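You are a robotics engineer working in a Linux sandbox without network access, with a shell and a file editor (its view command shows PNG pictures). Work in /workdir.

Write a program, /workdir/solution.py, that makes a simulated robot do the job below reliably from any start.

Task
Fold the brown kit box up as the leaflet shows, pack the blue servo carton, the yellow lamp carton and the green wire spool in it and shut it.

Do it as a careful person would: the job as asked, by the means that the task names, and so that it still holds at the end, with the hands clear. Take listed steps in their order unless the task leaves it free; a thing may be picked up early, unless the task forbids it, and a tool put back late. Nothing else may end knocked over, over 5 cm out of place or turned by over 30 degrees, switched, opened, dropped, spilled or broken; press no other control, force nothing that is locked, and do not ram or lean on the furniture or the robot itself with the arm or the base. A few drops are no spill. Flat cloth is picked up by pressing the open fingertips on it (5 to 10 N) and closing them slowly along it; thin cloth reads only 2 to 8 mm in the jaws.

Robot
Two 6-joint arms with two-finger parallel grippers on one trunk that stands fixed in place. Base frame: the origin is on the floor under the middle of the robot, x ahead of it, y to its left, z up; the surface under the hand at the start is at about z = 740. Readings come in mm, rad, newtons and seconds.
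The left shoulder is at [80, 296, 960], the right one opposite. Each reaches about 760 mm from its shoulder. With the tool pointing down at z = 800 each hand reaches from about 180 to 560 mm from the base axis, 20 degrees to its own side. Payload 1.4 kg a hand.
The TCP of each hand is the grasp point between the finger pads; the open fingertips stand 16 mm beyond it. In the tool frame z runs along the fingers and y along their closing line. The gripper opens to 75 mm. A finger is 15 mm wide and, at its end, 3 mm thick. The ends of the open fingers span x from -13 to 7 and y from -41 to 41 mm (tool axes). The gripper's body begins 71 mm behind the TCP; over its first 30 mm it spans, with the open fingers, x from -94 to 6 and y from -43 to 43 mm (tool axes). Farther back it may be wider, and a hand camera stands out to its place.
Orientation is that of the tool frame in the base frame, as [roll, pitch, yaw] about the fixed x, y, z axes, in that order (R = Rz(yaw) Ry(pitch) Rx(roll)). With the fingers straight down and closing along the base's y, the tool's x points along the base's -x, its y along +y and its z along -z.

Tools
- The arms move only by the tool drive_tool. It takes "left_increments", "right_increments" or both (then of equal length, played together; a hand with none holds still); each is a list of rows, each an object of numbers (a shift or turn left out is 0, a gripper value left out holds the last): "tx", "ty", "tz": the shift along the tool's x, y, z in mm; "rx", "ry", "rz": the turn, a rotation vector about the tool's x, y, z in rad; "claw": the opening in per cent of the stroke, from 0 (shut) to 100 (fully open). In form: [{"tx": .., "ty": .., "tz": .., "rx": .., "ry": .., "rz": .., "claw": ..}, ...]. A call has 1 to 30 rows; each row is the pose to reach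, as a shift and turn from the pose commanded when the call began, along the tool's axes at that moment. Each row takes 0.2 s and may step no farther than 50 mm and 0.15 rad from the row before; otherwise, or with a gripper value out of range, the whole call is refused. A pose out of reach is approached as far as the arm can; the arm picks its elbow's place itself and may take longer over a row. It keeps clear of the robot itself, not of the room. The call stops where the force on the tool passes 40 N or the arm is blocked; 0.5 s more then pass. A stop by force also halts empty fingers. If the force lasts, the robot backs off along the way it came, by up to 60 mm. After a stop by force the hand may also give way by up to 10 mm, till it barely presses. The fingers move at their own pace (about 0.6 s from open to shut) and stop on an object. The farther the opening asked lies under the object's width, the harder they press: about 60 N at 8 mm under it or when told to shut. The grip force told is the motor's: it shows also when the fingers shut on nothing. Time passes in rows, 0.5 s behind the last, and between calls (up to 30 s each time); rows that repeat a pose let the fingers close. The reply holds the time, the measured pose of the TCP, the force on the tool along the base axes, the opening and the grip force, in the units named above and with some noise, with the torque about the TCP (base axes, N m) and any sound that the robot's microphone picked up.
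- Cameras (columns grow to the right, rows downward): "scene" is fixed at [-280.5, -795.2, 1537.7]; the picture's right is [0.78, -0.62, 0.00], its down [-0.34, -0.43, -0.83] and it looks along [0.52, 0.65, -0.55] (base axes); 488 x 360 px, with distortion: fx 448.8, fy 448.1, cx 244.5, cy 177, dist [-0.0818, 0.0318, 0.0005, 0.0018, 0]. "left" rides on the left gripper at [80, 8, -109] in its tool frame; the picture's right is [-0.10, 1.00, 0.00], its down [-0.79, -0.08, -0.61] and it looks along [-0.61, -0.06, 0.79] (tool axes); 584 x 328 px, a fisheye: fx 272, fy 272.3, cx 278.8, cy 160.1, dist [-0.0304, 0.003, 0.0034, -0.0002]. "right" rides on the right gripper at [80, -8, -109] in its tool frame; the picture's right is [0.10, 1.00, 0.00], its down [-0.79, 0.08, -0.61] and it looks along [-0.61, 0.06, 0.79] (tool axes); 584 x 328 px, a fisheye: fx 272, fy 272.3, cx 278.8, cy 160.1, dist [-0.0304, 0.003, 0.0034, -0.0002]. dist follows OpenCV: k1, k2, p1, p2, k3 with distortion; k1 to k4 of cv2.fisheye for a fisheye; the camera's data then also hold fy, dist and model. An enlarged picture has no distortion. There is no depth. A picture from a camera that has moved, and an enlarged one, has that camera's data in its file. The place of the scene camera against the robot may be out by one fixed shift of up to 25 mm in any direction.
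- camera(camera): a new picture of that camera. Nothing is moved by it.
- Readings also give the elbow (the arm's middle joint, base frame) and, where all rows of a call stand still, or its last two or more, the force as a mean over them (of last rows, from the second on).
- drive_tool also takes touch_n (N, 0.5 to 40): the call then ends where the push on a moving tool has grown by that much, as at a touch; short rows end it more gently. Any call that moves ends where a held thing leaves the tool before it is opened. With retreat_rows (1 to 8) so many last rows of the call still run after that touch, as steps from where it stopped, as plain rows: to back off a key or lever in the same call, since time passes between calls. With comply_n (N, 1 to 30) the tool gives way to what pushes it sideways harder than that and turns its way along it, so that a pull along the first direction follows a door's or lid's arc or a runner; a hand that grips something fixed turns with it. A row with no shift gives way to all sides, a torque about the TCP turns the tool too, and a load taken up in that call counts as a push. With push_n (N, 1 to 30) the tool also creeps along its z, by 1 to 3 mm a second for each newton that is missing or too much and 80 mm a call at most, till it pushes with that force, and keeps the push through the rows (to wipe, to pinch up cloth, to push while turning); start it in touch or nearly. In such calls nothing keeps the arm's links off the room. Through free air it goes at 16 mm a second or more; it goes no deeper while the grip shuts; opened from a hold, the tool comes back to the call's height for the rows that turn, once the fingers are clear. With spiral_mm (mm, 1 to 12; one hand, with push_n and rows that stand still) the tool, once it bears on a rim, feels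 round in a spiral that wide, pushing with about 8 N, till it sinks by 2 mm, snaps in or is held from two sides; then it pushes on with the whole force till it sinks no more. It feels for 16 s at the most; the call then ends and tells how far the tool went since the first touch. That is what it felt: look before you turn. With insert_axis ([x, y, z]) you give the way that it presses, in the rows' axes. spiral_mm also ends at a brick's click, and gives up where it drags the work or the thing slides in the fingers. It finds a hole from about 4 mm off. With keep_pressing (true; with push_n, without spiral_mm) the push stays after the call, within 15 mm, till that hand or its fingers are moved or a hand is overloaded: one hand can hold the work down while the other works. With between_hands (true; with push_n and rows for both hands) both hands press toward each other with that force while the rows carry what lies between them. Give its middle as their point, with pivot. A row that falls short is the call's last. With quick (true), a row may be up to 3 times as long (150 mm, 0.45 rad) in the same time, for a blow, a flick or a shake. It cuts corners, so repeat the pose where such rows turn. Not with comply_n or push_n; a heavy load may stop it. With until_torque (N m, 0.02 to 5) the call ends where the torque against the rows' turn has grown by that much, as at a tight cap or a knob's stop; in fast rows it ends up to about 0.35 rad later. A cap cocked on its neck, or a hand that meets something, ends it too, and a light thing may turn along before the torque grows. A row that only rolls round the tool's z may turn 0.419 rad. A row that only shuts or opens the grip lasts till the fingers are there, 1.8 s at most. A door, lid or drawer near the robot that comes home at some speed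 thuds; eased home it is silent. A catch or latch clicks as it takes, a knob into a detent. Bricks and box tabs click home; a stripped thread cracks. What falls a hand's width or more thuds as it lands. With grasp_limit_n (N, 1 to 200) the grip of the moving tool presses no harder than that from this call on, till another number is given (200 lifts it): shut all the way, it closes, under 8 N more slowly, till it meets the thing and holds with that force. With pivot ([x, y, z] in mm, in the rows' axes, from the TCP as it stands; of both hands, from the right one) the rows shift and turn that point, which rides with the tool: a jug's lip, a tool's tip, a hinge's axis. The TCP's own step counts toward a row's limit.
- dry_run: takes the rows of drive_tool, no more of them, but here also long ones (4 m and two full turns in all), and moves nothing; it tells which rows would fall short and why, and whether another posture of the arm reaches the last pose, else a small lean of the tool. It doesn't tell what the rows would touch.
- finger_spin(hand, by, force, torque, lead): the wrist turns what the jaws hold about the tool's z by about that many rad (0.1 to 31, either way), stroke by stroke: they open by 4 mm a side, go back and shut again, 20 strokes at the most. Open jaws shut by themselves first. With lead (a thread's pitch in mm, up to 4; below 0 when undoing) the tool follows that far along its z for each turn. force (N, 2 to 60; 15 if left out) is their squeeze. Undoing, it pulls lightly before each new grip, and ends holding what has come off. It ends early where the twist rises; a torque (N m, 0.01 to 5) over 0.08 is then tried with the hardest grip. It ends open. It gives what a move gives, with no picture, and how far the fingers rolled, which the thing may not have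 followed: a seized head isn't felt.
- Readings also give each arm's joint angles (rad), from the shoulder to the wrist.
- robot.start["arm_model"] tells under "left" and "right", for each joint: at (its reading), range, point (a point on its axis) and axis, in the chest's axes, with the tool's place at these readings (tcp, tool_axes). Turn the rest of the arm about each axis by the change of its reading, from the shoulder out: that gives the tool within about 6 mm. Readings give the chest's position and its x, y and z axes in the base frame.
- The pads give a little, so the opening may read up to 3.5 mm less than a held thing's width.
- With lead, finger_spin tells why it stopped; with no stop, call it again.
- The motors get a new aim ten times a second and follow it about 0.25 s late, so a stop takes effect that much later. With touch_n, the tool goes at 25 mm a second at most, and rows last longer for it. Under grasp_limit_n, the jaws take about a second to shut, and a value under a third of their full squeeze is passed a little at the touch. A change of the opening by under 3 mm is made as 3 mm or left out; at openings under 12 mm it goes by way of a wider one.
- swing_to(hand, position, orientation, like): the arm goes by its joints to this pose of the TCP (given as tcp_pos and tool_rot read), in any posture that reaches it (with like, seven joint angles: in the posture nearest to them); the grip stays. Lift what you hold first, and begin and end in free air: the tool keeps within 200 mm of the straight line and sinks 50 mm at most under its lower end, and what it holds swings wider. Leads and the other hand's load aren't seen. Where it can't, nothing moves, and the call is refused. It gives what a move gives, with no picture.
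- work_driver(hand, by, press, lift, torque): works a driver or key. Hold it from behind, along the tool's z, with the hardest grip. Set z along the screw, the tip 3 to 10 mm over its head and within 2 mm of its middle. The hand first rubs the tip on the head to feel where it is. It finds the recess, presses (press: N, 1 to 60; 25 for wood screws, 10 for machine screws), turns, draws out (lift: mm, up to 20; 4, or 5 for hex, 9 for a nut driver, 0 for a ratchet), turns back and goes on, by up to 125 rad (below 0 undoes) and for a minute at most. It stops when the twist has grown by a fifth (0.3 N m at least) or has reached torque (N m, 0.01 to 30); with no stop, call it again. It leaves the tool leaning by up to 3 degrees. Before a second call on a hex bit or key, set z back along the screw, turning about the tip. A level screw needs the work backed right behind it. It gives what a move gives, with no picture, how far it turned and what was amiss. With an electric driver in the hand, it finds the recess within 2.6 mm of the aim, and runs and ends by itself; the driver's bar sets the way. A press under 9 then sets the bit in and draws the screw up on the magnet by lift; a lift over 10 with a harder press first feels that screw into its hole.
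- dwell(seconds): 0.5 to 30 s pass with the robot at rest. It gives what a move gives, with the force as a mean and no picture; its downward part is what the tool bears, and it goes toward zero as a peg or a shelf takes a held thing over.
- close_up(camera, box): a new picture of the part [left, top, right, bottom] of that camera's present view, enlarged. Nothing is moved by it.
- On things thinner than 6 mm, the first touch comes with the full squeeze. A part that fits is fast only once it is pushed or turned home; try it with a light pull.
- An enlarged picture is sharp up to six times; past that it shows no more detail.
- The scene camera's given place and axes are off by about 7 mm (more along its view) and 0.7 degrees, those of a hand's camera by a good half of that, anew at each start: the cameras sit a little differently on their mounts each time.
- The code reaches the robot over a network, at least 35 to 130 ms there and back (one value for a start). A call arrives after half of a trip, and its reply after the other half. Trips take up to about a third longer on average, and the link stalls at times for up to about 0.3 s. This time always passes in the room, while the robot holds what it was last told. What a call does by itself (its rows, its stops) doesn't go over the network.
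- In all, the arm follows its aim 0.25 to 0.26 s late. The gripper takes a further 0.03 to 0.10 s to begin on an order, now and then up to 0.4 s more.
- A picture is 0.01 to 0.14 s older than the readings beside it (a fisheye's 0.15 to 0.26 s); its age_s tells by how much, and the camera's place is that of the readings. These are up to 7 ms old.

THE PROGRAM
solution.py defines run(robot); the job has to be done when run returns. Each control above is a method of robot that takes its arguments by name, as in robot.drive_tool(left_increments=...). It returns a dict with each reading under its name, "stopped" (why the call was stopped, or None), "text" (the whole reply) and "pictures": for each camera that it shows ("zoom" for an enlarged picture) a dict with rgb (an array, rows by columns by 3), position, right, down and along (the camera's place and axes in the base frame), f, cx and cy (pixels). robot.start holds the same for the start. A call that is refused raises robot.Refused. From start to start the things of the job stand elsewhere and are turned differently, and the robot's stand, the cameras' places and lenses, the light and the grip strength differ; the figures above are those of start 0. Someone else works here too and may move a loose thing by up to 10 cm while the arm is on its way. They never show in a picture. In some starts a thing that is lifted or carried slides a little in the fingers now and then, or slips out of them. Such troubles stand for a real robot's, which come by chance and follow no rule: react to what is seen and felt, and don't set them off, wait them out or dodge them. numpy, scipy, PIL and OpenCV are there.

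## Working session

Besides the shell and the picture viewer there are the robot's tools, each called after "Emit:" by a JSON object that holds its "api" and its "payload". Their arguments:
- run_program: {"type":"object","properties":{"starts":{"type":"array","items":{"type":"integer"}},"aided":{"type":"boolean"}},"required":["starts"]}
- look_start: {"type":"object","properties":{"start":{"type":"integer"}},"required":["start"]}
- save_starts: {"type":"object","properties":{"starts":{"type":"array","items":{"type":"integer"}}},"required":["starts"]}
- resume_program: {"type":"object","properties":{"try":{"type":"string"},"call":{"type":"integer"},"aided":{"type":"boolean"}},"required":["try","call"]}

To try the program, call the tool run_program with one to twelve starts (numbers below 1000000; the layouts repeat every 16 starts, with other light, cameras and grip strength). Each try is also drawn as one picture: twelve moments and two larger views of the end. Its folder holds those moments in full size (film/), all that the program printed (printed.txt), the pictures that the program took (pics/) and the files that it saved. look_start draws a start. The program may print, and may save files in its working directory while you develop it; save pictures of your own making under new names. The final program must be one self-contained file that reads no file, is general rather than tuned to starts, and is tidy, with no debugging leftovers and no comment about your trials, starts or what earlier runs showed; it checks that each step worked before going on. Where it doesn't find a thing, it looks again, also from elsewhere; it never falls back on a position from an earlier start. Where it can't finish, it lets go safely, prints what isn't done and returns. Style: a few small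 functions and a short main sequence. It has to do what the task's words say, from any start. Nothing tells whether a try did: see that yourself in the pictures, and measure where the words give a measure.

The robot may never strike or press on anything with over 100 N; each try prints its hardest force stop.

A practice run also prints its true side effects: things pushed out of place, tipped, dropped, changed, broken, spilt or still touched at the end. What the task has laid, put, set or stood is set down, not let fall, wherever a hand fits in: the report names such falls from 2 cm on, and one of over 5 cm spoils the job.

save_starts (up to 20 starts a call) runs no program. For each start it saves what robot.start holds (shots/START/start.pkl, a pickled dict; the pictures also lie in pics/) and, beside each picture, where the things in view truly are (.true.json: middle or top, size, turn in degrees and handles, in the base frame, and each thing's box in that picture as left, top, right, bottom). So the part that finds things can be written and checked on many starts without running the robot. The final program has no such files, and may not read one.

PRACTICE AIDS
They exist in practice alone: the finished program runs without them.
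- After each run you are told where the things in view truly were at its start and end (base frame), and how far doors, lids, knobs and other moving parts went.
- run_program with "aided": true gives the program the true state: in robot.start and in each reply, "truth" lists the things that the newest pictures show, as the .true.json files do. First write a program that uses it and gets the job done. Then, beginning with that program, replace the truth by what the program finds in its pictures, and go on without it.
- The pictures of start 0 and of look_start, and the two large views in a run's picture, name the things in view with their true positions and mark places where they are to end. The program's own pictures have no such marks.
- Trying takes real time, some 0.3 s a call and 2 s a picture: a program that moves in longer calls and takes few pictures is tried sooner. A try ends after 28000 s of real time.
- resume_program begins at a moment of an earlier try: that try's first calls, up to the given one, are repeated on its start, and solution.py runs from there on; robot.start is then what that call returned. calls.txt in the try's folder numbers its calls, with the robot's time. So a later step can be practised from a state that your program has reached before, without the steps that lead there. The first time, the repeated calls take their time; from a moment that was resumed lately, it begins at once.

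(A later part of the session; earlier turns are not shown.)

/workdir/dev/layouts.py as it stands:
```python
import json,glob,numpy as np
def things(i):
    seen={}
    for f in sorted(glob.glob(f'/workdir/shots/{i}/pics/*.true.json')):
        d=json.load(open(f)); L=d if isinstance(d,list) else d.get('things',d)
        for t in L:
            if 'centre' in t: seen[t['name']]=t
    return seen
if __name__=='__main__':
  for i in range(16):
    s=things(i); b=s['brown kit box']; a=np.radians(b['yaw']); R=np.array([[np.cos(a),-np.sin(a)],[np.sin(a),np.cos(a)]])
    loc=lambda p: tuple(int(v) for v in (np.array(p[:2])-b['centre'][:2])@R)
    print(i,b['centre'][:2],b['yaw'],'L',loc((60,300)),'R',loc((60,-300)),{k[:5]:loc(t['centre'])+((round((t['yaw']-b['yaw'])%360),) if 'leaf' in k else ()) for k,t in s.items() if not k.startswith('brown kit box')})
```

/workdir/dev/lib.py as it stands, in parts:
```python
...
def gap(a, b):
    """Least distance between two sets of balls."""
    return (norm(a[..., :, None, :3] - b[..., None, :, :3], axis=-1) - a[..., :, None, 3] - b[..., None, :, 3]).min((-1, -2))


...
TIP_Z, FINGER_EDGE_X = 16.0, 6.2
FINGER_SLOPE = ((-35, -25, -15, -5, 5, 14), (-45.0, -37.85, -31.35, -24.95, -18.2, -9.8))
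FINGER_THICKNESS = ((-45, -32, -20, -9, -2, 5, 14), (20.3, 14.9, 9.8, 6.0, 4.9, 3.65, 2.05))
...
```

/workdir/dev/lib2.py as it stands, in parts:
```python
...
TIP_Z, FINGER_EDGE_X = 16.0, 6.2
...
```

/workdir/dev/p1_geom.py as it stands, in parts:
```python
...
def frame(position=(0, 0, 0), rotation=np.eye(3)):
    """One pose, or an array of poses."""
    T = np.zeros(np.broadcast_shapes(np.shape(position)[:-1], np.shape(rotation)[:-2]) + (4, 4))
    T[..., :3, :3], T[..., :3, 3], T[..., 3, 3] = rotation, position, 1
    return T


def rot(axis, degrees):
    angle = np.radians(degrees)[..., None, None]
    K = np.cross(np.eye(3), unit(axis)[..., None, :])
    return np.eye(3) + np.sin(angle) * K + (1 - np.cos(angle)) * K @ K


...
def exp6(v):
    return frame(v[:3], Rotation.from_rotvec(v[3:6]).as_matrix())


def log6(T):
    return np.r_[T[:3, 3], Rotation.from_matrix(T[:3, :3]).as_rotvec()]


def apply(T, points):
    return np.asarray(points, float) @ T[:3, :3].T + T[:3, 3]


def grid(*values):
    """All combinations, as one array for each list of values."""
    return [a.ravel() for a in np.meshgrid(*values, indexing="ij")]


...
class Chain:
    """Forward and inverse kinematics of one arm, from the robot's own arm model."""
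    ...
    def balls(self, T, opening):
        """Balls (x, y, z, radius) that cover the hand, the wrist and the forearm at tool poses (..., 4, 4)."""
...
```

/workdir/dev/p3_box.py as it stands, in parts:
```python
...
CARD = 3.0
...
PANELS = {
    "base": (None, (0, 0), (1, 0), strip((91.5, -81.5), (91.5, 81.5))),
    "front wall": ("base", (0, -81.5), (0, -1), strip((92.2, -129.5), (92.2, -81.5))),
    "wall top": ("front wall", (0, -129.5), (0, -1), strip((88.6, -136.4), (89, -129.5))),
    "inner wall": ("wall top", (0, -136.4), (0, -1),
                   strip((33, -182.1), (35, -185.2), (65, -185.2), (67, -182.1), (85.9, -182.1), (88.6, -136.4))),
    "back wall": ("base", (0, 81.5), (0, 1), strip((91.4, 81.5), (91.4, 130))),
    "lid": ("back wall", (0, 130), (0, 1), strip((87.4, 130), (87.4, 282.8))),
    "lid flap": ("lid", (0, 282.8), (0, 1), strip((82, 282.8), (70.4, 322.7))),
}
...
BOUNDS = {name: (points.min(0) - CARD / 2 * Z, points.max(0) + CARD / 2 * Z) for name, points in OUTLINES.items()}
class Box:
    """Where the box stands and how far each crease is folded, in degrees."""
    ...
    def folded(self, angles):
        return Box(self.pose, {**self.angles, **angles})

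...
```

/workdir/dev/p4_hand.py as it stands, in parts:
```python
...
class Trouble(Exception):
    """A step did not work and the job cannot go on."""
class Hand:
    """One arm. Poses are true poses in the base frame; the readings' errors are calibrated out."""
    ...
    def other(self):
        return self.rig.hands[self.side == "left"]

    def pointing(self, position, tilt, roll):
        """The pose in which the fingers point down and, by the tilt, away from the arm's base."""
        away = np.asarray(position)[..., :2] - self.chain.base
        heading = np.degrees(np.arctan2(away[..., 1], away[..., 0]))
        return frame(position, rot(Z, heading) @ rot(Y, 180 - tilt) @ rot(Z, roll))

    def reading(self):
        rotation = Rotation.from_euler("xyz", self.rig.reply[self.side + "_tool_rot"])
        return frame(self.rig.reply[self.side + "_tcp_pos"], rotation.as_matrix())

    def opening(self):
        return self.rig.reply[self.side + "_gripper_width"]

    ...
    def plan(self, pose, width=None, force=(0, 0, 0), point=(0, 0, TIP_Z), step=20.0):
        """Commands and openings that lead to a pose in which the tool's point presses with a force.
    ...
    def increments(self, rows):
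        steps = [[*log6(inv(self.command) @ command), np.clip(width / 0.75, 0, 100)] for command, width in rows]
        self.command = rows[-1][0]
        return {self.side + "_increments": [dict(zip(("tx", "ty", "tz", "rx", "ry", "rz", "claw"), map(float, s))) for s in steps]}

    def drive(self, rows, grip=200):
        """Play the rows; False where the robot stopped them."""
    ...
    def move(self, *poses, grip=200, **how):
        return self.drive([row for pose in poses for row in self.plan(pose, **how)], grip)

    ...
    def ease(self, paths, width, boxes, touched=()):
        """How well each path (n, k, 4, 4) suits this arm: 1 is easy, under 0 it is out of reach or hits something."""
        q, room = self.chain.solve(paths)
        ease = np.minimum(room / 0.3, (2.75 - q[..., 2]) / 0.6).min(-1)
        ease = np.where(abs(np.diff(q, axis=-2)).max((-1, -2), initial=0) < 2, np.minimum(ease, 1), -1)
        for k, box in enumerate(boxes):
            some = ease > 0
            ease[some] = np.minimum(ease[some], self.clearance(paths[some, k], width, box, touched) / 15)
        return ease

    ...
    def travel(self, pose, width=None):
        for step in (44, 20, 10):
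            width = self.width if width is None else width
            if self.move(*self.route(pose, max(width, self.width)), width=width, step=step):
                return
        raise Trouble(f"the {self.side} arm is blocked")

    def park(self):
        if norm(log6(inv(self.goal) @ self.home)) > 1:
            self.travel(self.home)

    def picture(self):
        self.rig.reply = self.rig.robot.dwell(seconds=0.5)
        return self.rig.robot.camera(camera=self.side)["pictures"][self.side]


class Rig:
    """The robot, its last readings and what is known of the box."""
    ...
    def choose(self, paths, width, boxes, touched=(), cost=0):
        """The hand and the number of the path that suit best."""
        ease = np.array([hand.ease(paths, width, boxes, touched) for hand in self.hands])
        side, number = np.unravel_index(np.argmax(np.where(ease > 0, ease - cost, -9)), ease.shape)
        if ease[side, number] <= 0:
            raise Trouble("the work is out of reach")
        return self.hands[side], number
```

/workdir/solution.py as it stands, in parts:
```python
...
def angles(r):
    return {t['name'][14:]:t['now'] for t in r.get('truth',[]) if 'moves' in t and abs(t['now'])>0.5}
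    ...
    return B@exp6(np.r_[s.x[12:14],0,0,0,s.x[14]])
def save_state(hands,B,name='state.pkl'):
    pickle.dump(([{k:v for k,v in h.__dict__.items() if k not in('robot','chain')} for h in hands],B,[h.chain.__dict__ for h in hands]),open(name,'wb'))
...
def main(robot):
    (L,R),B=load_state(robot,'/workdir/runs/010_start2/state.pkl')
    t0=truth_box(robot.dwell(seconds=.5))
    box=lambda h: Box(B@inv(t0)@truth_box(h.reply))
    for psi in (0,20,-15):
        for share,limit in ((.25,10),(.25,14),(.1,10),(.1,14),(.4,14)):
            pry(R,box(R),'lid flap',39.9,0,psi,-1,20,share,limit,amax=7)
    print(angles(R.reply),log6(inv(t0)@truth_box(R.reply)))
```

```bash
cd /workdir/dev; cat > p6_fold.py <<'EOF'


# ---------------------------------------------------------------- folding

DOWN = rot(Y, 180)
SPRING = 21.0


def pry(rig, name, length, places, tilts):
    """One finger holds the card down, the other takes a flap's edge, and the hand tilts.

    A flap that already stands steeply is taken between the fingers and bent on past upright."""
    box = rig.box
    edge = apply(inv(Box(box.pose).frame(name)) @ box.frame(name), (length, 0, -CARD / 2))
    steep = box.angles[name] > 46
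    back = 5 if steep else min(71.5 - edge[0], 30)
    wide = min(75, max(edge[0], 0) + back + 7)
    narrow = 3 if steep else edge[0] + back - 0.5
    along, lean, side, tilt = grid(places, np.arange(-30, 31, 7.5), (1, -1), tilts)
    turn = rot(X, lean) @ rot(Z, 90 * side) @ DOWN
    corner = -1 - 7 * np.sign(turn[:, 2, 0].round(3))

    def tip(width, n=slice(None), share=0.0):
        return np.stack([corner[n], side[n] * (width / 2 + 1.5) * (1 - 2 * share), TIP_Z + 0 * side[n]], -1)

    def pose(width, slope, height=0, n=slice(None)):
        place = frame((-back, 0, CARD / 2 + height) + np.multiply.outer(along[n], Y), rot(-Y, slope) @ turn[n])
        return Box(rig.box.pose).frame(name) @ place @ frame(-tip(width, n))

    hover = max(edge[2], 0) + 30
    hand, n = rig.choose(np.stack([pose(wide, 0, hover), pose(wide, 0), pose(narrow, tilt)], 1), wide,
                         [box, box, box.folded({name: 90 if steep else 60})], [*PANELS, "table"],
                         cost=abs(lean) / 100 + abs(along) / 400 + (max(tilts) - tilt) / 50)
    hand.other.park()
    hand.travel(pose(wide, -2, hover, n), wide)
    observe(hand)
    press, share = -(12 if steep else 19) * Z, 0.25 * (edge[2] < 5)
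    rows = hand.plan(pose(wide, -2, hover, n)) + hand.plan(pose(wide, -2, 8, n)) + hand.plan(pose(wide, -2, 0, n), step=8)
    hand.drive(rows + hand.plan(pose(wide, -2, 0, n), force=press, point=tip(wide, n, share)))
    rows = [row for width in np.arange(narrow, wide - 2, 5)[::-1]
            for row in hand.plan(pose(width, -2, 0, n), width, press, tip(width, n, share))]
    hand.width = 0
    hand.drive(rows + hand.plan(hand.goal, 0, press, tip(narrow, n, share)) * 2, grip=11)
    trace(hand, 'squeezed')
    hand.move(pose(narrow, tilt[n], 0, n), force=press, point=tip(narrow, n), step=10, grip=11)
    trace(hand, 'tilted')
    if steep:
        hand.move(pose(narrow, 0, 0, n), force=press / 2, point=tip(narrow, n), grip=11)
    loose = 30 if steep else 75
    rows = hand.plan(pose(loose, 0 if steep else tilt[n], 0, n), loose, press / 4, tip(loose, n))
    hand.drive(rows + hand.plan(pose(loose, 0 if steep else tilt[n] / 2, 25, n)) + hand.plan(pose(loose, 0, 75, n)))
    observe(hand)
    print(name, hand.side, 'along', along[n], 'lean', lean[n], 'side', side[n], 'tilt', tilt[n], '->', rig.box.angles[name])


def raise_side(rig, name):
    overfold = SPRING
    for _ in range(8):
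        steep = rig.box.angles[name] > 46
        pry(rig, name, 48, np.arange(-60, 61, 20), [overfold] if steep else [36, 29, 22])
        short = 90 - rig.box.angles[name]
        if short < 4:
            return
        overfold += min(short, 8) * steep
    raise Trouble(f"the {name} does not stay up")
EOF
cat > x_common.py <<'EOF'

import pickle, time, os
np.set_printoptions(precision=1,suppress=True,linewidth=200)
LOG=[]; TRUE={}
def truth(rig):
    r=rig.reply
    for t in r.get('truth',[]):
        n=t['name'][14:] or 'base'
        if t['name'].startswith('brown kit box') and n in PANELS:
            if 'moves' in t: TRUE[n]=t['now']
            if n=='base': TRUE['pose']=frame([t['centre'][0],t['centre'][1],740],rot(Z,t['yaw']))
    b=Box(TRUE['pose'],{k:v for k,v in TRUE.items() if k!='pose'})
    pts=[(apply(inv(b.pose)@b.frame(n),(BOUNDS[n][0]+BOUNDS[n][1])/2),t['centre']) for t in r.get('truth',[]) for n in [t['name'][14:]] if t['name'].startswith('brown kit box') and n in ('lid','lid flap','inner wall','front wall','back wall') and 'centre' in t]
    num=den=0
    for p,c in pts:
        d=apply(inv(b.pose),c); num+=p[0]*d[1]-p[1]*d[0]; den+=p[:2]@p[:2]
    b.pose=b.pose@frame(rotation=rot(Z,np.degrees(num/(den+100**2))))
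    return b
def show(b): return {k.replace('right','r').replace('left','l').replace(' ','')[:7]:round(float(v)) for k,v in b.angles.items() if abs(v)>1.5}
def trace(h,tag):
    r=h.rig.reply
    if 'truth' in r: print('  ',tag,f"w{h.opening():.0f} g{r[h.side+'_gripper_force']:.0f} F{np.round(r[h.side+'_force']).astype(int)}",(r['stopped'] or '')[:30],show(truth(h.rig)))
def true_observe(hand):
    rig=hand.rig; pic=hand.picture(); t=truth(rig); old=rig.box
    rig.box=Box(rig.shift@t.pose,t.angles)
    LOG.append(dict(side=hand.side,pic=pic,pose=hand.pose(),mount=hand.mount,true=(rig.box.pose,rig.box.angles),prior=(old.pose,old.angles),balls=[h.chain.balls(h.pose(),h.opening()) for h in rig.hands]))
if 'observe' not in globals(): observe=true_observe
def save_state(rig,name='state.pkl'):
    pickle.dump(([{k:v for k,v in h.__dict__.items() if k not in('rig','chain')} for h in rig.hands],(rig.box.pose,rig.box.angles),[h.chain.__dict__ for h in rig.hands],{k:v for k,v in rig.__dict__.items() if k not in('robot','hands','box','reply')},TRUE),open(name,'wb'))
def mark(rig,tag):
    rig.reply=rig.robot.dwell(seconds=.55); save_state(rig,tag+'.pkl'); print('MARK',tag,round(rig.reply['clock'],1))
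def load_state(robot,path):
    ds,B,cs,*rest=pickle.load(open('/workdir/runs/'+path,'rb')); rig=Rig.__new__(Rig); rig.robot=robot; rig.hands=[]; rig.random=np.random.default_rng(0)
    rig.reply=robot.dwell(seconds=.5)
    for d,c in zip(ds,cs):
        h=Hand.__new__(Hand); h.load=np.zeros(6); h.width=75.; h.__dict__.update(d); h.rig=rig; h.chain=Chain.__new__(Chain); h.chain.__dict__.update(c); rig.hands.append(h)
        h.__dict__.pop('reply',None); h.home=h.pointing((250,-400*h.chain.sign,1000),0,0)
    if rest: rig.__dict__.update(rest[0]); TRUE.update(rest[1]); rig.box=Box(*B)
    else: rig.box=Box(B); rig.shift=B@inv(truth(rig).pose)
    return rig
def run(robot):
    try: main(robot)
    finally: pickle.dump(LOG,open('log.pkl','wb'))
EOF
cat > x9.py <<'EOF'
def main(robot):
    rig=load_state(robot,'010_start2/state.pkl')
    raise_side(rig,'right side'); mark(rig,'side1')
    raise_side(rig,'left side'); mark(rig,'side2')
EOF
cat > mk.sh <<'EOF'
#!/bin/sh
cd /workdir/dev; cat p1_geom.py p2_cam.py p3_box.py p4_hand.py $(ls p5_*.py 2>/dev/null) p6_fold.py $(ls p7_*.py 2>/dev/null) > lib2.py; cat lib2.py x_common.py $1 > ../solution.py; python3 -m py_compile ../solution.py
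EOF
chmod +x mk.sh; ./mk.sh x9.py
cat > fake.py <<'EOF'
"""kinematic stand-in for the robot: catches coding errors, refusals and reach problems"""
import sys,pickle,importlib.util,numpy as np
from scipy.spatial.transform import Rotation
spec=importlib.util.spec_from_file_location('sol','/workdir/solution.py'); S=importlib.util.module_from_spec(spec); spec.loader.exec_module(S)
class Fake:
    class Refused(Exception): pass
    def __init__(s,i=2):
        s.start=pickle.load(open(f'/workdir/shots/{i}/start.pkl','rb')); s.r=dict(s.start); s.r['stopped']=None; s.r.pop('truth',None); s.t=0; s.calls=0
        s.T={h:S.frame(s.r[h+'_tcp_pos'],Rotation.from_euler('xyz',s.r[h+'_tool_rot']).as_matrix()) for h in('left','right')}
    def rep(s,dt):
        s.t+=dt; s.calls+=1; s.r=dict(s.r,clock=s.t)
        for h,T in s.T.items(): s.r[h+'_tcp_pos']=T[:3,3].tolist(); s.r[h+'_tool_rot']=Rotation.from_matrix(T[:3,:3]).as_euler('xyz').tolist()
        return s.r
    def drive_tool(s,**k):
        for h in s.T:
            rows=k.get(h+'_increments')
            if rows:
                assert 1<=len(rows)<=30; last=np.eye(4); n=len(rows)
                for r in rows:
                    D=S.exp6(np.array([r[a] for a in('tx','ty','tz','rx','ry','rz')])); d=S.log6(np.linalg.inv(last)@D); last=D
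                    assert np.linalg.norm(d[:3])<=50 and np.linalg.norm(d[3:])<=.15,d
                s.T[h]=s.T[h]@D; s.r[h+'_gripper_width']=r['claw']*.75
        return s.rep(.6+.2*n)
    def swing_to(s,hand,position,orientation): s.T[hand]=S.frame(position,Rotation.from_euler('xyz',orientation).as_matrix()); return s.rep(1.5)
    def dwell(s,seconds): return s.rep(seconds+.6)
    def camera(s,camera): return s.rep(.1)
EOF
cat > t2.py <<'EOF'
from fake import *
import time
from layouts import things
def obs(h): h.picture()
S.observe=obs
for i in (2,):
    rb=Fake(i); rig=S.Rig(rb); b=things(i)['brown kit box']; rig.box=S.Box(S.frame([*b['centre'][:2],740],S.rot(S.Z,b['yaw'])))
    for name in('right side','left side'):
        for a,t in((0,[36,29,22]),(33,[36,29,22]),(58,[21])):
            rig.box.angles[name]=a; t0=time.time(); S.pry(rig,name,48,np.arange(-60,61,20),t); print(round(rb.t),round(time.time()-t0,1))
        rig.box.angles[name]=90
EOF
python3 t2.py
```

```text
right side right along 0 lean 0.0 side -1 tilt 29 -> 0
16 0.2
right side right along 0 lean 0.0 side -1 tilt 29 -> 33
29 0.2
right side right along 0 lean 0.0 side -1 tilt 21 -> 58
42 0.2
left side right along 0 lean 0.0 side -1 tilt 36 -> 0
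61 0.3
left side right along 0 lean 0.0 side -1 tilt 36 -> 33
75 0.2
left side left along 60 lean -30.0 side -1 tilt 21 -> 58
95 0.3
```

```bash
cd /workdir/dev; sed -i 's|width, box, touched) / 15)|width, box, touched) / 8)|' p4_hand.py; ./mk.sh x9.py; python3 t2.py | tail -2
```

```text
left side left along 60 lean -30.0 side -1 tilt 21 -> 58
95 0.4
```

Emit:
{"api": "resume_program", "payload": {"try": "010_start2", "call": 43, "aided": true}}

```text
start 2: the program crashed; ended at 195 s after 80 calls; force stops 0; side effects: none; picture: runs/024_start2/film.png
truly, at the start (base frame, mm): brown kit box middle [414.0, -106.0, 741.0], turned -162.0 degrees; blue servo carton middle [397.0, 198.0, 751.0], turned -97.0 degrees; brown kit box inside top [414.0, -108.0, 743.0], turned -162.0 degrees; yellow lamp carton middle [583.0, 174.0, 750.0], turned 151.0 degrees; green wire spool middle [484.0, 276.0, 751.0], turned 77.0 degrees; brown kit box right front ear middle [271.0, -38.0, 741.0], turned to -0.0 degrees (shut 90.0, open 0.0); brown kit box right side middle [303.0, -141.0, 741.0], turned to 0.0 degrees (shut 90.0, open 0.0); brown kit box front wall middle [382.0, -5.0, 741.0], turned to -0.0 degrees (shut 90.0, open 0.0); brown kit box wall top middle [374.0, 21.0, 741.0], turned to -0.0 degrees (shut 90.0, open 0.0); brown kit box inner wall middle [366.0, 47.0, 741.0], turned to 0.0 degrees (shut 90.0, open 0.0); brown kit box right back ear middle [335.0, -241.0, 741.0], turned to 0.0 degrees (shut 90.0, open 0.0); brown kit box back wall middle [446.0, -207.0, 741.0], turned to -0.0 degrees (shut 90.0, open 0.0); brown kit box left front ear middle [492.0, 31.0, 741.0], turned to -0.0 degrees (shut 90.0, open 0.0); brown kit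 box left side middle [524.0, -71.0, 741.0], turned to 0.0 degrees (shut 90.0, open 0.0); brown kit box right lid wing middle [376.0, -338.0, 741.0], turned to 0.0 degrees (shut 90.0, open 0.0); brown kit box left back ear middle [556.0, -172.0, 741.0], turned to 0.0 degrees (shut 90.0, open 0.0)
truly, at the end (base frame, mm): brown kit box middle [431.0, -102.0, 741.0], turned -166.0 degrees; brown kit box inside top [432.0, -104.0, 743.0], turned -166.0 degrees; yellow lamp carton middle [583.0, 174.0, 750.0], turned 151.0 degrees; brown kit box right side middle [334.0, -127.0, 764.0], turned to 68.2 degrees (shut 90.0, open 0.0); brown kit box right front ear middle [307.0, -23.0, 764.0], turned to 0.1 degrees (shut 90.0, open 0.0); brown kit box front wall middle [405.0, 0.0, 742.0], turned to 0.1 degrees (shut 90.0, open 0.0); brown kit box wall top middle [398.0, 27.0, 742.0], turned to -0.0 degrees (shut 90.0, open 0.0); brown kit box right back ear middle [360.0, -229.0, 764.0], turned to 0.0 degrees (shut 90.0, open 0.0); brown kit box inner wall middle [392.0, 53.0, 742.0], turned to -0.0 degrees (shut 90.0, open 0.0); brown kit box back wall middle [457.0, -205.0, 742.0], turned to 0.0 degrees (shut 90.0, open 0.0); brown kit box left side middle [543.0, -73.0, 742.0], turned to 0.2 degrees (shut 90.0, open 0.0); brown kit box left front ear middle [517.0, 31.0, 742.0], turned to 0.3 degrees (shut 90.0, open 0.0); brown kit box right lid wing middle [381.0, -331.0, 742.0], turned to 0.1 degrees (shut 90.0, open 0.0); brown kit box left back ear middle [569.0, -175.0, 742.0], turned to 0.2 degrees (shut 90.0, open 0.0); brown kit box lid middle [482.0, -302.0, 741.0], turned to -0.0 degrees (shut 90.0, open 0.0); brown kit box left lid wing middle [585.0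, -279.0, 742.0], turned to 0.2 degrees (shut 90.0, open 0.0)
truly, parts that move: brown kit box right front ear turns from 90 (shut) to 0 (open) degrees: -0 at the start, -0 to 0.1 on the way, 0.1 at the end; brown kit box right side turns from 90 (shut) to 0 (open) degrees: 0 at the start, 0 to 124.6 on the way, 68.2 at the end; brown kit box front wall turns from 90 (shut) to 0 (open) degrees: -0 at the start, -0 to 0.4 on the way, 0.1 at the end; brown kit box wall top turns from 90 (shut) to 0 (open) degrees: -0 at the start, -0 to -0 on the way, -0 at the end; brown kit box inner wall turns from 90 (shut) to 0 (open) degrees: 0 at the start, 0 to 0 on the way, -0 at the end; brown kit box right back ear turns from 90 (shut) to 0 (open) degrees: 0 at the start, 0 to 0 on the way, 0 at the end; brown kit box back wall turns from 90 (shut) to 0 (open) degrees: -0 at the start, -0 to 0.4 on the way, 0 at the end; brown kit box left front ear turns from 90 (shut) to 0 (open) degrees: -0 at the start, -0 to 0.3 on the way, 0.3 at the end
   squeezed w68 g9 F[ 0  0 19]  {}
   tilted w47 g0 F[-1  0 17]  {'rside': 8}
right side right along -20 lean 0.0 side -1 tilt 29 -> 8.0
   squeezed w69 g14 F[ 0  0 21]  {'rside': 8}
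   tilted w51 g3 F[ 0  1 17]  {'rside': 42}
right side right along -40 lean 0.0 side -1 tilt 29 -> 21.0
   squeezed w68 g10 F[-1  1 20]  {'rside': 22}
   tilted w50 g5 F[-1  1 16]  {'rside': 64}
right side right along 0 lean 0.0 side -1 tilt 29 -> 29.8
   squeezed w68 g8 F[ 0  1 21]  {'rside': 30}
   tilted w34 g1 F[-2 -1 17]  {'rside': 94}
right side right along 0 lean 0.0 side -1 tilt 29 -> 46.6
   squeezed w3 g13 F[-1  1 14]  {'rside': 88}
   tilted w3 g15 F[-5 -3 12]  {'rside': 108}
right side right along -20 lean 0.0 side -1 tilt 21.0 -> 55.2
   squeezed w3 g18 F[-1  0 15]  {'rside': 88}
   tilted w3 g21 F[-5 -2 13]  {'rside': 114}
right side right along 0 lean 0.0 side -1 tilt 29.0 -> 59.7
   squeezed w3 g8 F[-1  0 13]  {'rside': 88}
   tilted w4 g12 F[-4  2 14]  {'rside': 121}
right side left along -20 lean 30.0 side 1 tilt 37.0 -> 64.5
   squeezed w3 g14 F[-1  0 13]  {'rside': 88}
   tilted w6 g14 F[ 0 -1 17]  {'rside': 125}
right side left along -40 lean 30.0 side 1 tilt 45.0 -> 68.2
Traceback (most recent call last):
  File "solution.py", line 610, in run
    try: main(robot)
         ~~~~^^^^^^^
  File "solution.py", line 614, in main
    raise_side(rig,'right side'); mark(rig,'side1')
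    ~~~~~~~~~~^^^^^^^^^^^^^^^^^^
  File "solution.py", line 568, in raise_side
    raise Trouble(f"the {name} does not stay up")
<run_path>.Trouble: the right side does not stay up
```

```bash
cd /workdir/dev
cat >> p6_fold.py <<'EOF'


def finger_points(width):
    """Points on the fingers' edges, in the tool frame."""
    z = np.arange(TIP_Z, -45, -2.0)
    x, y = np.interp(z, *FINGER_SLOPE) + 1.8 * (z > 14), width / 2 + 0.95 + np.interp(z, *FINGER_THICKNESS)
    return np.vstack([np.c_[a + 0 * z, s * b, z] for a, b in ((FINGER_EDGE_X, y), (x, y / 2 + width / 4 + 1)) for s in (1, -1)])


def behind(box, name, spot, turns):
    """Poses with the given turns in which the shut fingers' tip is at a spot of a panel and they touch its outer face."""
    panel = box.frame(name)
    local = frame((*spot, 0), panel[:3, :3].T @ turns) @ frame((1, 0, -TIP_Z))
    points = finger_points(0) @ np.swapaxes(local[..., :3, :3], -1, -2) + local[..., None, :3, 3]
    low, high = BOUNDS[name]
    facing = ((points[..., :2] > low[:2]) & (points[..., :2] < high[:2])).all(-1)
    local[..., 2, 3] -= np.where(facing, points[..., 2], 0).max(-1) + CARD / 2
    return panel @ local


def leanings(tilts, headings, rolls):
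    """Turns of the tool with the fingers leaning from straight down toward the headings; and each one's tilt."""
    tilt, heading, roll = grid(tilts, headings, rolls)
    return rot(rot(Z, heading - 90) @ X, tilt) @ rot(Z, roll) @ DOWN, tilt


def team(rig, paths, boxes, touched, cost, spots):
    """Choose a hand and a path for the work, and where the other hand holds the card down meanwhile."""
    turns, tilt = leanings((0.1, 15, 30, 42), np.arange(0, 360, 45), np.arange(0, 360, 45))
    spot, turn = grid(range(len(spots)), range(len(turns)))
    holds = frame(np.c_[spots, np.full(len(spots), CARD)][spot], turns[turn]) @ frame((1, 0, -TIP_Z))
    holds = np.stack([rig.box.pose @ frame(height * Z) @ holds for height in (70, 0, 0)], 1)
    best = (0, None)
    for hand in rig.hands:
        work = hand.ease(paths, 0, boxes, touched)
        hold = hand.other.ease(holds, 0, [boxes[0], boxes[0], boxes[-1]], [name for name in PANELS if rig.box.frame(name)[2, 2] > 0.99] + ["table"])
        works, helps = (np.argsort(-(ease - price) + 9 * (ease <= 0))[:count][:(ease > 0).sum()]
                        for ease, price, count in ((work, cost, 25), (hold, rig.random.uniform(0, 0.3, len(hold)), 150)))
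        helper = hand.other.chain.balls(holds[helps, 1], 0)
        for n in works if len(helps) else ():
            apart = gap(hand.chain.balls(paths[n], 0)[:, None], helper).min(0) / 30
            merit = np.minimum(np.minimum(hold[helps], apart), work[n])
            merit = np.where(merit > 0, 2 + merit - cost[n] - tilt[turn[helps]] / 300, 0)
            best = max(best, (merit.max(), (hand, n, holds[helps[merit.argmax()]])), key=lambda entry: entry[0])
    if best[1] is None:
        raise Trouble("the work is out of reach of two hands")
    return best[1]


def press_down(hand, hold):
    hand.travel(hold[0], 0)
    hand.drive(hand.plan(frame(8 * Z) @ hold[1]) + hand.plan(hold[1], step=8) + hand.plan(hold[1], force=-13 * Z, point=(-1, 0, TIP_Z)))


def lift_off(hand, height=70):
    hand.move(hand.goal, frame(height * Z) @ hand.goal)
EOF
python3 - <<'EOF'
s=open('p6_fold.py').read()
s=s.replace("def pry(rig, name, length, places, tilts):","def pry(rig, name, length, places, tilts, wait=0):")
s=s.replace("""    trace(hand, 'tilted')
""","""    if wait: rig.reply = rig.robot.dwell(seconds=wait)
    trace(hand, 'tilted')
""")
open('p6_fold.py','w').write(s)
EOF
cat > x10.py <<'EOF'
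def rest(rig,name,tag):
    out=[]
    for s in (.5,3):
        rig.reply=rig.robot.dwell(seconds=s); out.append(truth(rig).angles[name])
    print(tag,out)
def main(robot):
    rig=load_state(robot,'010_start2/state.pkl'); name='right side'; places=np.arange(-60,61,20)
    for k in range(3): pry(rig,name,48,places,[36,29,22],wait=(0,5,5)[k])
    mark(rig,'a')
    if rig.box.angles[name]>46:
        for wait in (0,15): pry(rig,name,48,places,[21],wait); rest(rig,name,f'wait {wait}')
    mark(rig,'b')
    turns,tilt=leanings((0.1,15,30),(180,),(90,270))
    for top,wait in ((140,0),(160,0),(178,0),(178,10)):
        a0=rig.box.angles[name]
        A=np.linspace(a0-12,top,9); boxes=[rig.box.folded({name:max(a,a0)}) for a in A]
        paths=np.stack([behind(rig.box.folded({name:a}),name,(38,0),rig.box.pose[:3,:3]@turns) for a in A],1)
        hand,n,hold=team(rig,paths,boxes,[name,'base','table'],tilt/200,[(-40,-50),(-40,0),(0,-60),(-40,50),(0,60)])
        hand.park(); press_down(hand.other,hold)
        hand.travel(frame(60*Z)@paths[n,0],0); hand.move(*paths[n],step=12); 
        hand.move(paths[n,-1],force=-4*Z*(top>130))
        if wait: rig.reply=robot.dwell(seconds=wait)
        trace(hand,'pushed'); hand.move(*paths[n,::-2],frame(60*Z)@paths[n,0]); rest(rig,name,f'top {top}')
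        lift_off(hand.other); observe(hand); mark(rig,f't{top}_{wait}')
EOF
./mk.sh x10.py; cat > t3.py <<'EOF'
from fake import *
import time
from layouts import things
from sol_names import *
EOF
cat > t3.py <<'EOF'
from fake import *
import time
from layouts import things
globals().update({k:v for k,v in vars(S).items() if not k.startswith('__')})
S.observe=lambda h: h.picture()
rb=Fake(2); rig=S.Rig(rb); b=things(2)['brown kit box']; rig.box=S.Box(S.frame([*b['centre'][:2],740],S.rot(S.Z,b['yaw']))); name='right side'
turns,tilt=leanings((0.1,15,30),(180,),(90,270)); print(turns[2].round(2))
for top,a0 in ((140,55),(178,75)):
        rig.box.angles[name]=a0; t0=time.time()
        A=np.linspace(a0-12,top,9); boxes=[rig.box.folded({name:max(a,a0)}) for a in A]
        paths=np.stack([behind(rig.box.folded({name:a}),name,(38,0),rig.box.pose[:3,:3]@turns) for a in A],1)
        hand,n,hold=team(rig,paths,boxes,[name,'base','table'],tilt/200,[(-40,-50),(-40,0),(0,-60),(-40,50),(0,60)])
        print(hand.side,n,time.time()-t0,(inv(rig.box.pose)@hold[1]).round(2),apply(inv(rig.box.pose),paths[n,:,:3,3]))
        hand.park(); press_down(hand.other,hold)
        hand.travel(frame(60*Z)@paths[n,0],0); hand.move(*paths[n],step=12); print(rb.t,time.time()-t0)
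EOF
python3 t3.py
```

```text
[[-0.  -1.  -0.3]
 [-1.   0.   0. ]
 [-0.   0.3 -1. ]]
right 1 1.5941886901855469 [[  1.   -0.   -0.    1. ]
 [  0.   -0.7   0.7 -70.7]
 [ -0.   -0.7  -0.7  14.9]
 [  0.    0.    0.    1. ]] [[133.2   1.   28.6]
 [124.5   1.   40.8]
 [115.9   1.   48.5]
 [106.1   1.   53.4]
 [ 95.9   1.   55.6]
 [ 86.9   1.   55.5]
 [ 78.8   1.   53.6]
 [ 71.2   1.   49.9]
 [ 64.6   1.   44.5]]
17.0 1.7649312019348145
right 1 0.9098913669586182 [[  1.   -0.   -0.  -39. ]
 [  0.   -0.7   0.7 -60.7]
 [ -0.   -0.7  -0.7  14.9]
 [  0.    0.    0.    1. ]] [[118.8   1.   46.3]
 [107.6   1.   52.8]
 [ 95.7   1.   55.6]
 [ 85.2   1.   55.2]
 [ 75.8   1.   52.3]
 [ 67.3   1.   47. ]
 [ 60.4   1.   39.5]
 [ 55.7   1.   30.5]
 [ 53.6   1.   20.4]]
35.4 1.092165470123291
```

Emit:
{"api": "resume_program", "payload": {"try": "010_start2", "call": 43, "aided": true}}

```text
start 2: the program ran to its end; ended at 271 s after 87 calls; force stops 1, the hardest at 40 N; side effects: none; picture: runs/025_start2/film.png
truly, at the start (base frame, mm): brown kit box middle [414.0, -106.0, 741.0], turned -162.0 degrees; blue servo carton middle [397.0, 198.0, 751.0], turned -97.0 degrees; brown kit box inside top [414.0, -108.0, 743.0], turned -162.0 degrees; yellow lamp carton middle [583.0, 174.0, 750.0], turned 151.0 degrees; green wire spool middle [484.0, 276.0, 751.0], turned 77.0 degrees; brown kit box right front ear middle [271.0, -38.0, 741.0], turned to -0.0 degrees (shut 90.0, open 0.0); brown kit box right side middle [303.0, -141.0, 741.0], turned to 0.0 degrees (shut 90.0, open 0.0); brown kit box front wall middle [382.0, -5.0, 741.0], turned to -0.0 degrees (shut 90.0, open 0.0); brown kit box wall top middle [374.0, 21.0, 741.0], turned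 to -0.0 degrees (shut 90.0, open 0.0); brown kit box inner wall middle [366.0, 47.0, 741.0], turned to 0.0 degrees (shut 90.0, open 0.0); brown kit box right back ear middle [335.0, -241.0, 741.0], turned to 0.0 degrees (shut 90.0, open 0.0); brown kit box back wall middle [446.0, -207.0, 741.0], turned to -0.0 degrees (shut 90.0, open 0.0); brown kit box left front ear middle [492.0, 31.0, 741.0], turned to -0.0 degrees (shut 90.0, open 0.0); brown kit box left side middle [524.0, -71.0, 741.0], turned to 0.0 degrees (shut 90.0, open 0.0); brown kit box right lid wing middle [376.0, -338.0, 741.0], turned to 0.0 degrees (shut 90.0, open 0.0); brown kit box left back ear middle [556.0, -172.0, 741.0], turned to 0.0 degrees (shut 90.0, open 0.0)
truly, at the end (base frame, mm): brown kit box middle [557.0, -90.0, 742.0], turned -171.0 degrees; blue servo carton middle [397.0, 198.0, 751.0], turned -97.0 degrees; brown kit box inside top [558.0, -91.0, 743.0], turned -171.0 degrees; yellow lamp carton middle [583.0, 174.0, 750.0], turned 151.0 degrees; green wire spool middle [484.0, 276.0, 751.0], turned 77.0 degrees; brown kit box right side middle [445.0, -108.0, 752.0], turned to 24.6 degrees (shut 90.0, open 0.0); brown kit box right back ear middle [463.0, -212.0, 751.0], turned to 0.0 degrees (shut 90.0, open 0.0); brown kit box right front ear middle [428.0, -2.0, 751.0], turned to 0.0 degrees (shut 90.0, open 0.0); brown kit box front wall middle [540.0, 15.0, 742.0], turned to 0.0 degrees (shut 90.0, open 0.0); brown kit box wall top middle [536.0, 42.0, 742.0], turned to 0.0 degrees (shut 90.0, open 0.0); brown kit box inner wall middle [531.0, 68.0, 742.0], turned to 0.0 degrees (shut 90.0, open 0.0); brown kit box left front ear middle [654.0, 35.0, 742.0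], turned to 0.3 degrees (shut 90.0, open 0.0); brown kit box left side middle [672.0, -71.0, 742.0], turned to 0.3 degrees (shut 90.0, open 0.0); brown kit box back wall middle [575.0, -194.0, 742.0], turned to -0.0 degrees (shut 90.0, open 0.0); brown kit box right lid wing middle [487.0, -313.0, 742.0], turned to 0.3 degrees (shut 90.0, open 0.0); brown kit box left back ear middle [688.0, -175.0, 742.0], turned to 0.2 degrees (shut 90.0, open 0.0)
truly, parts that move: brown kit box right front ear turns from 90 (shut) to 0 (open) degrees: -0 at the start, -0 to -0 on the way, 0 at the end; brown kit box right side turns from 90 (shut) to 0 (open) degrees: 0 at the start, 0 to 62 on the way, 24.6 at the end; brown kit box front wall turns from 90 (shut) to 0 (open) degrees: -0 at the start, -0 to 0.3 on the way, 0 at the end; brown kit box wall top turns from 90 (shut) to 0 (open) degrees: -0 at the start, -0 to -0 on the way, 0 at the end; brown kit box inner wall turns from 90 (shut) to 0 (open) degrees: 0 at the start, 0 to 0 on the way, 0 at the end; brown kit box right back ear turns from 90 (shut) to 0 (open) degrees: 0 at the start, 0 to 0 on the way, 0 at the end; brown kit box back wall turns from 90 (shut) to 0 (open) degrees: -0 at the start, -0.3 to 0.1 on the way, -0 at the end; brown kit box left front ear turns from 90 (shut) to 0 (open) degrees: -0 at the start, -0 to 0.3 on the way, 0.3 at the end
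   squeezed w67 g14 F[-2  0 20]  {}
   tilted w49 g0 F[-2 -1 18]  {'rside': 14}
right side right along -20 lean 0.0 side -1 tilt 29 -> 13.7
   squeezed w68 g13 F[-2  0 20]  {'rside': 14}
   tilted w44 g11 F[ 0  0 18]  {'rside': 42}
right side right along -20 lean 0.0 side -1 tilt 29 -> 23.2
   squeezed w68 g11 F[ 0  1 21]  {'rside': 23}
   tilted w41 g14 F[ 0  1 17]  {'rside': 55}
right side right along 0 lean 0.0 side -1 tilt 29 -> 30.5
MARK a 116.1
MARK b 117.3
   pushed w0 g39 F[-7  0  5]  {'rside': 24}
top 140 [30.7, 30.7]
MARK t140_0 157.2
   pushed w0 g40 F[-8 -2  8]  {'rside': 12}
top 160 [30.7, 30.7]
MARK t160_0 193.8
   pushed w0 g0 F[-13  -1  19]  {'rside': 29}
top 178 [30.7, 30.7]
MARK t178_0 225.2
   pushed w0 g0 F[-5  0  9]  {'rside': 15}
top 178 [24.6, 24.6]
MARK t178_10 271.0
```

```bash
cd /workdir/dev; cat > call.sh <<'EOF'
#!/bin/sh
# call.sh RUN : call numbers of the marks
d=$(ls -d /workdir/runs/$1_*); grep MARK $d/printed.txt | while read a tag t; do echo $(basename $d) $tag $(awk -v t=$t '($2-t)^2<0.03{print $1}' $d/calls.txt | head -1); done
EOF
chmod +x call.sh; ./call.sh 025
python3 - <<'EOF'
s=open('p6_fold.py').read()
s=s.replace("grip=11","grip=grip").replace("""    press, share = -(12 if steep else 19) * Z, 0.25 * (edge[2] < 5)
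""","""    press, share, grip = -(12 if steep else 19) * Z, 0.25 * (edge[2] < 5), 11 if steep or edge[2] < 5 else 6
""")
open('p6_fold.py','w').write(s)
s=open('x10.py').read()
s=s.replace("'010_start2/state.pkl'","'025_start2/a.pkl'").replace("""    for k in range(3): pry(rig,name,48,places,[36,29,22],wait=(0,5,5)[k])
    mark(rig,'a')
""","""    for k in range(3):
        if rig.box.angles[name]<=46: pry(rig,name,48,places,[36,29,22])
""").replace("""        a0=rig.box.angles[name]
""","""        a0=rig.box.angles[name]
        if a0<50: return
""")
open('x10.py','w').write(s)
EOF
./mk.sh x10.py
```

```text
025_start2 a 76
025_start2 b 77
025_start2 t140_0 90
025_start2 t160_0 103
025_start2 t178_0 116
025_start2 t178_10 130
```

Emit:
{"api": "resume_program", "payload": {"try": "025_start2", "call": 76, "aided": true}}

```text
start 2: the program ran to its end; ended at 354 s after 98 calls; force stops 0; side effects: none; picture: runs/026_start2/film.png
truly, at the start (base frame, mm): brown kit box middle [414.0, -106.0, 741.0], turned -162.0 degrees; blue servo carton middle [397.0, 198.0, 751.0], turned -97.0 degrees; brown kit box inside top [414.0, -108.0, 743.0], turned -162.0 degrees; yellow lamp carton middle [583.0, 174.0, 750.0], turned 151.0 degrees; green wire spool middle [484.0, 276.0, 751.0], turned 77.0 degrees; brown kit box right front ear middle [271.0, -38.0, 741.0], turned to -0.0 degrees (shut 90.0, open 0.0); brown kit box right side middle [303.0, -141.0, 741.0], turned to 0.0 degrees (shut 90.0, open 0.0); brown kit box front wall middle [382.0, -5.0, 741.0], turned to -0.0 degrees (shut 90.0, open 0.0); brown kit box wall top middle [374.0, 21.0, 741.0], turned to -0.0 degrees (shut 90.0, open 0.0); brown kit box inner wall middle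 [366.0, 47.0, 741.0], turned to 0.0 degrees (shut 90.0, open 0.0); brown kit box right back ear middle [335.0, -241.0, 741.0], turned to 0.0 degrees (shut 90.0, open 0.0); brown kit box back wall middle [446.0, -207.0, 741.0], turned to -0.0 degrees (shut 90.0, open 0.0); brown kit box left front ear middle [492.0, 31.0, 741.0], turned to -0.0 degrees (shut 90.0, open 0.0); brown kit box left side middle [524.0, -71.0, 741.0], turned to 0.0 degrees (shut 90.0, open 0.0); brown kit box right lid wing middle [376.0, -338.0, 741.0], turned to 0.0 degrees (shut 90.0, open 0.0); brown kit box left back ear middle [556.0, -172.0, 741.0], turned to 0.0 degrees (shut 90.0, open 0.0)
truly, at the end (base frame, mm): brown kit box middle [434.0, -103.0, 741.0], turned -166.0 degrees; blue servo carton middle [397.0, 198.0, 751.0], turned -97.0 degrees; brown kit box inside top [435.0, -104.0, 743.0], turned -166.0 degrees; green wire spool middle [484.0, 276.0, 751.0], turned 77.0 degrees; brown kit box right side middle [343.0, -126.0, 766.0], turned to 84.7 degrees (shut 90.0, open 0.0); brown kit box front wall middle [408.0, 0.0, 742.0], turned to 0.1 degrees (shut 90.0, open 0.0); brown kit box wall top middle [402.0, 26.0, 742.0], turned to -0.0 degrees (shut 90.0, open 0.0); brown kit box left front ear middle [520.0, 30.0, 742.0], turned to 0.2 degrees (shut 90.0, open 0.0); brown kit box left side middle [546.0, -74.0, 742.0], turned to 0.1 degrees (shut 90.0, open 0.0); brown kit box inner wall middle [395.0, 53.0, 742.0], turned to -0.0 degrees (shut 90.0, open 0.0); brown kit box right back ear middle [367.0, -228.0, 765.0], turned to -5.3 degrees (shut 90.0, open 0.0); brown kit box right front ear middle [314.0, -22.0, 765.0], turned to -5.3 degrees (shut 90.0, open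 0.0); brown kit box back wall middle [460.0, -205.0, 742.0], turned to 0.0 degrees (shut 90.0, open 0.0); brown kit box left back ear middle [572.0, -176.0, 742.0], turned to 0.1 degrees (shut 90.0, open 0.0); brown kit box right lid wing middle [384.0, -331.0, 742.0], turned to 0.2 degrees (shut 90.0, open 0.0); brown kit box lid middle [485.0, -303.0, 742.0], turned to -0.0 degrees (shut 90.0, open 0.0)
truly, parts that move: brown kit box right front ear turns from 90 (shut) to 0 (open) degrees: -0 at the start, -17.5 to -0 on the way, -5.3 at the end; brown kit box right side turns from 90 (shut) to 0 (open) degrees: 0 at the start, 0 to 142.4 on the way, 84.7 at the end; brown kit box front wall turns from 90 (shut) to 0 (open) degrees: -0 at the start, -0 to 0.3 on the way, 0.1 at the end; brown kit box wall top turns from 90 (shut) to 0 (open) degrees: -0 at the start, -0 to -0 on the way, -0 at the end; brown kit box inner wall turns from 90 (shut) to 0 (open) degrees: 0 at the start, 0 to 0 on the way, -0 at the end; brown kit box right back ear turns from 90 (shut) to 0 (open) degrees: 0 at the start, -17.5 to 0 on the way, -5.3 at the end; brown kit box back wall turns from 90 (shut) to 0 (open) degrees: -0 at the start, -0 to 0.1 on the way, 0 at the end; brown kit box left front ear turns from 90 (shut) to 0 (open) degrees: -0 at the start, -0 to 0.2 on the way, 0.2 at the end
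   squeezed w68 g7 F[ 0 -1 20]  {'rside': 32}
   tilted w42 g3 F[ 2  1 16]  {'rside': 88}
right side right along 0 lean -7.5 side -1 tilt 29 -> 42.6
   squeezed w58 g4 F[ 0  2 17]  {'rside': 50}
   tilted w20 g3 F[ 3  0 15]  {'rside': 115}
right side right along 0 lean -7.5 side -1 tilt 29 -> 57.8
   squeezed w2 g24 F[ 0  1 14]  {'rside': 89}
   tilted w3 g24 F[-5 -3 12]  {'rside': 108}
right side right along 0 lean 0.0 side -1 tilt 21 -> 58.3
wait 0 [58.3, 58.3]
   squeezed w3 g18 F[-2  1 12]  {'rside': 88}
   tilted w3 g18 F[-3  0 12]  {'rside': 109}
right side right along 0 lean 0.0 side -1 tilt 21 -> 61.0
wait 15 [61.0, 61.0]
MARK b 208.4
   pushed w0 g41 F[ 0 -1  2]  {'rside': 105}
top 140 [60.9, 60.9]
MARK t140_0 244.0
   pushed w0 g41 F[-5 -1  6]  {'rside': 134}
top 160 [69.8, 69.8]
MARK t160_0 277.1
   pushed w0 g41 F[-3  2  9]  {'rside': 135, 'rfronte': -2, 'rbackea': -2}
top 178 [75.0, 75.0]
MARK t178_0 310.6
   pushed w0 g41 F[-3  1 13]  {'rside': 142, 'rfronte': -18, 'rbackea': -18}
top 178 [84.7, 84.7]
MARK t178_10 353.8
```

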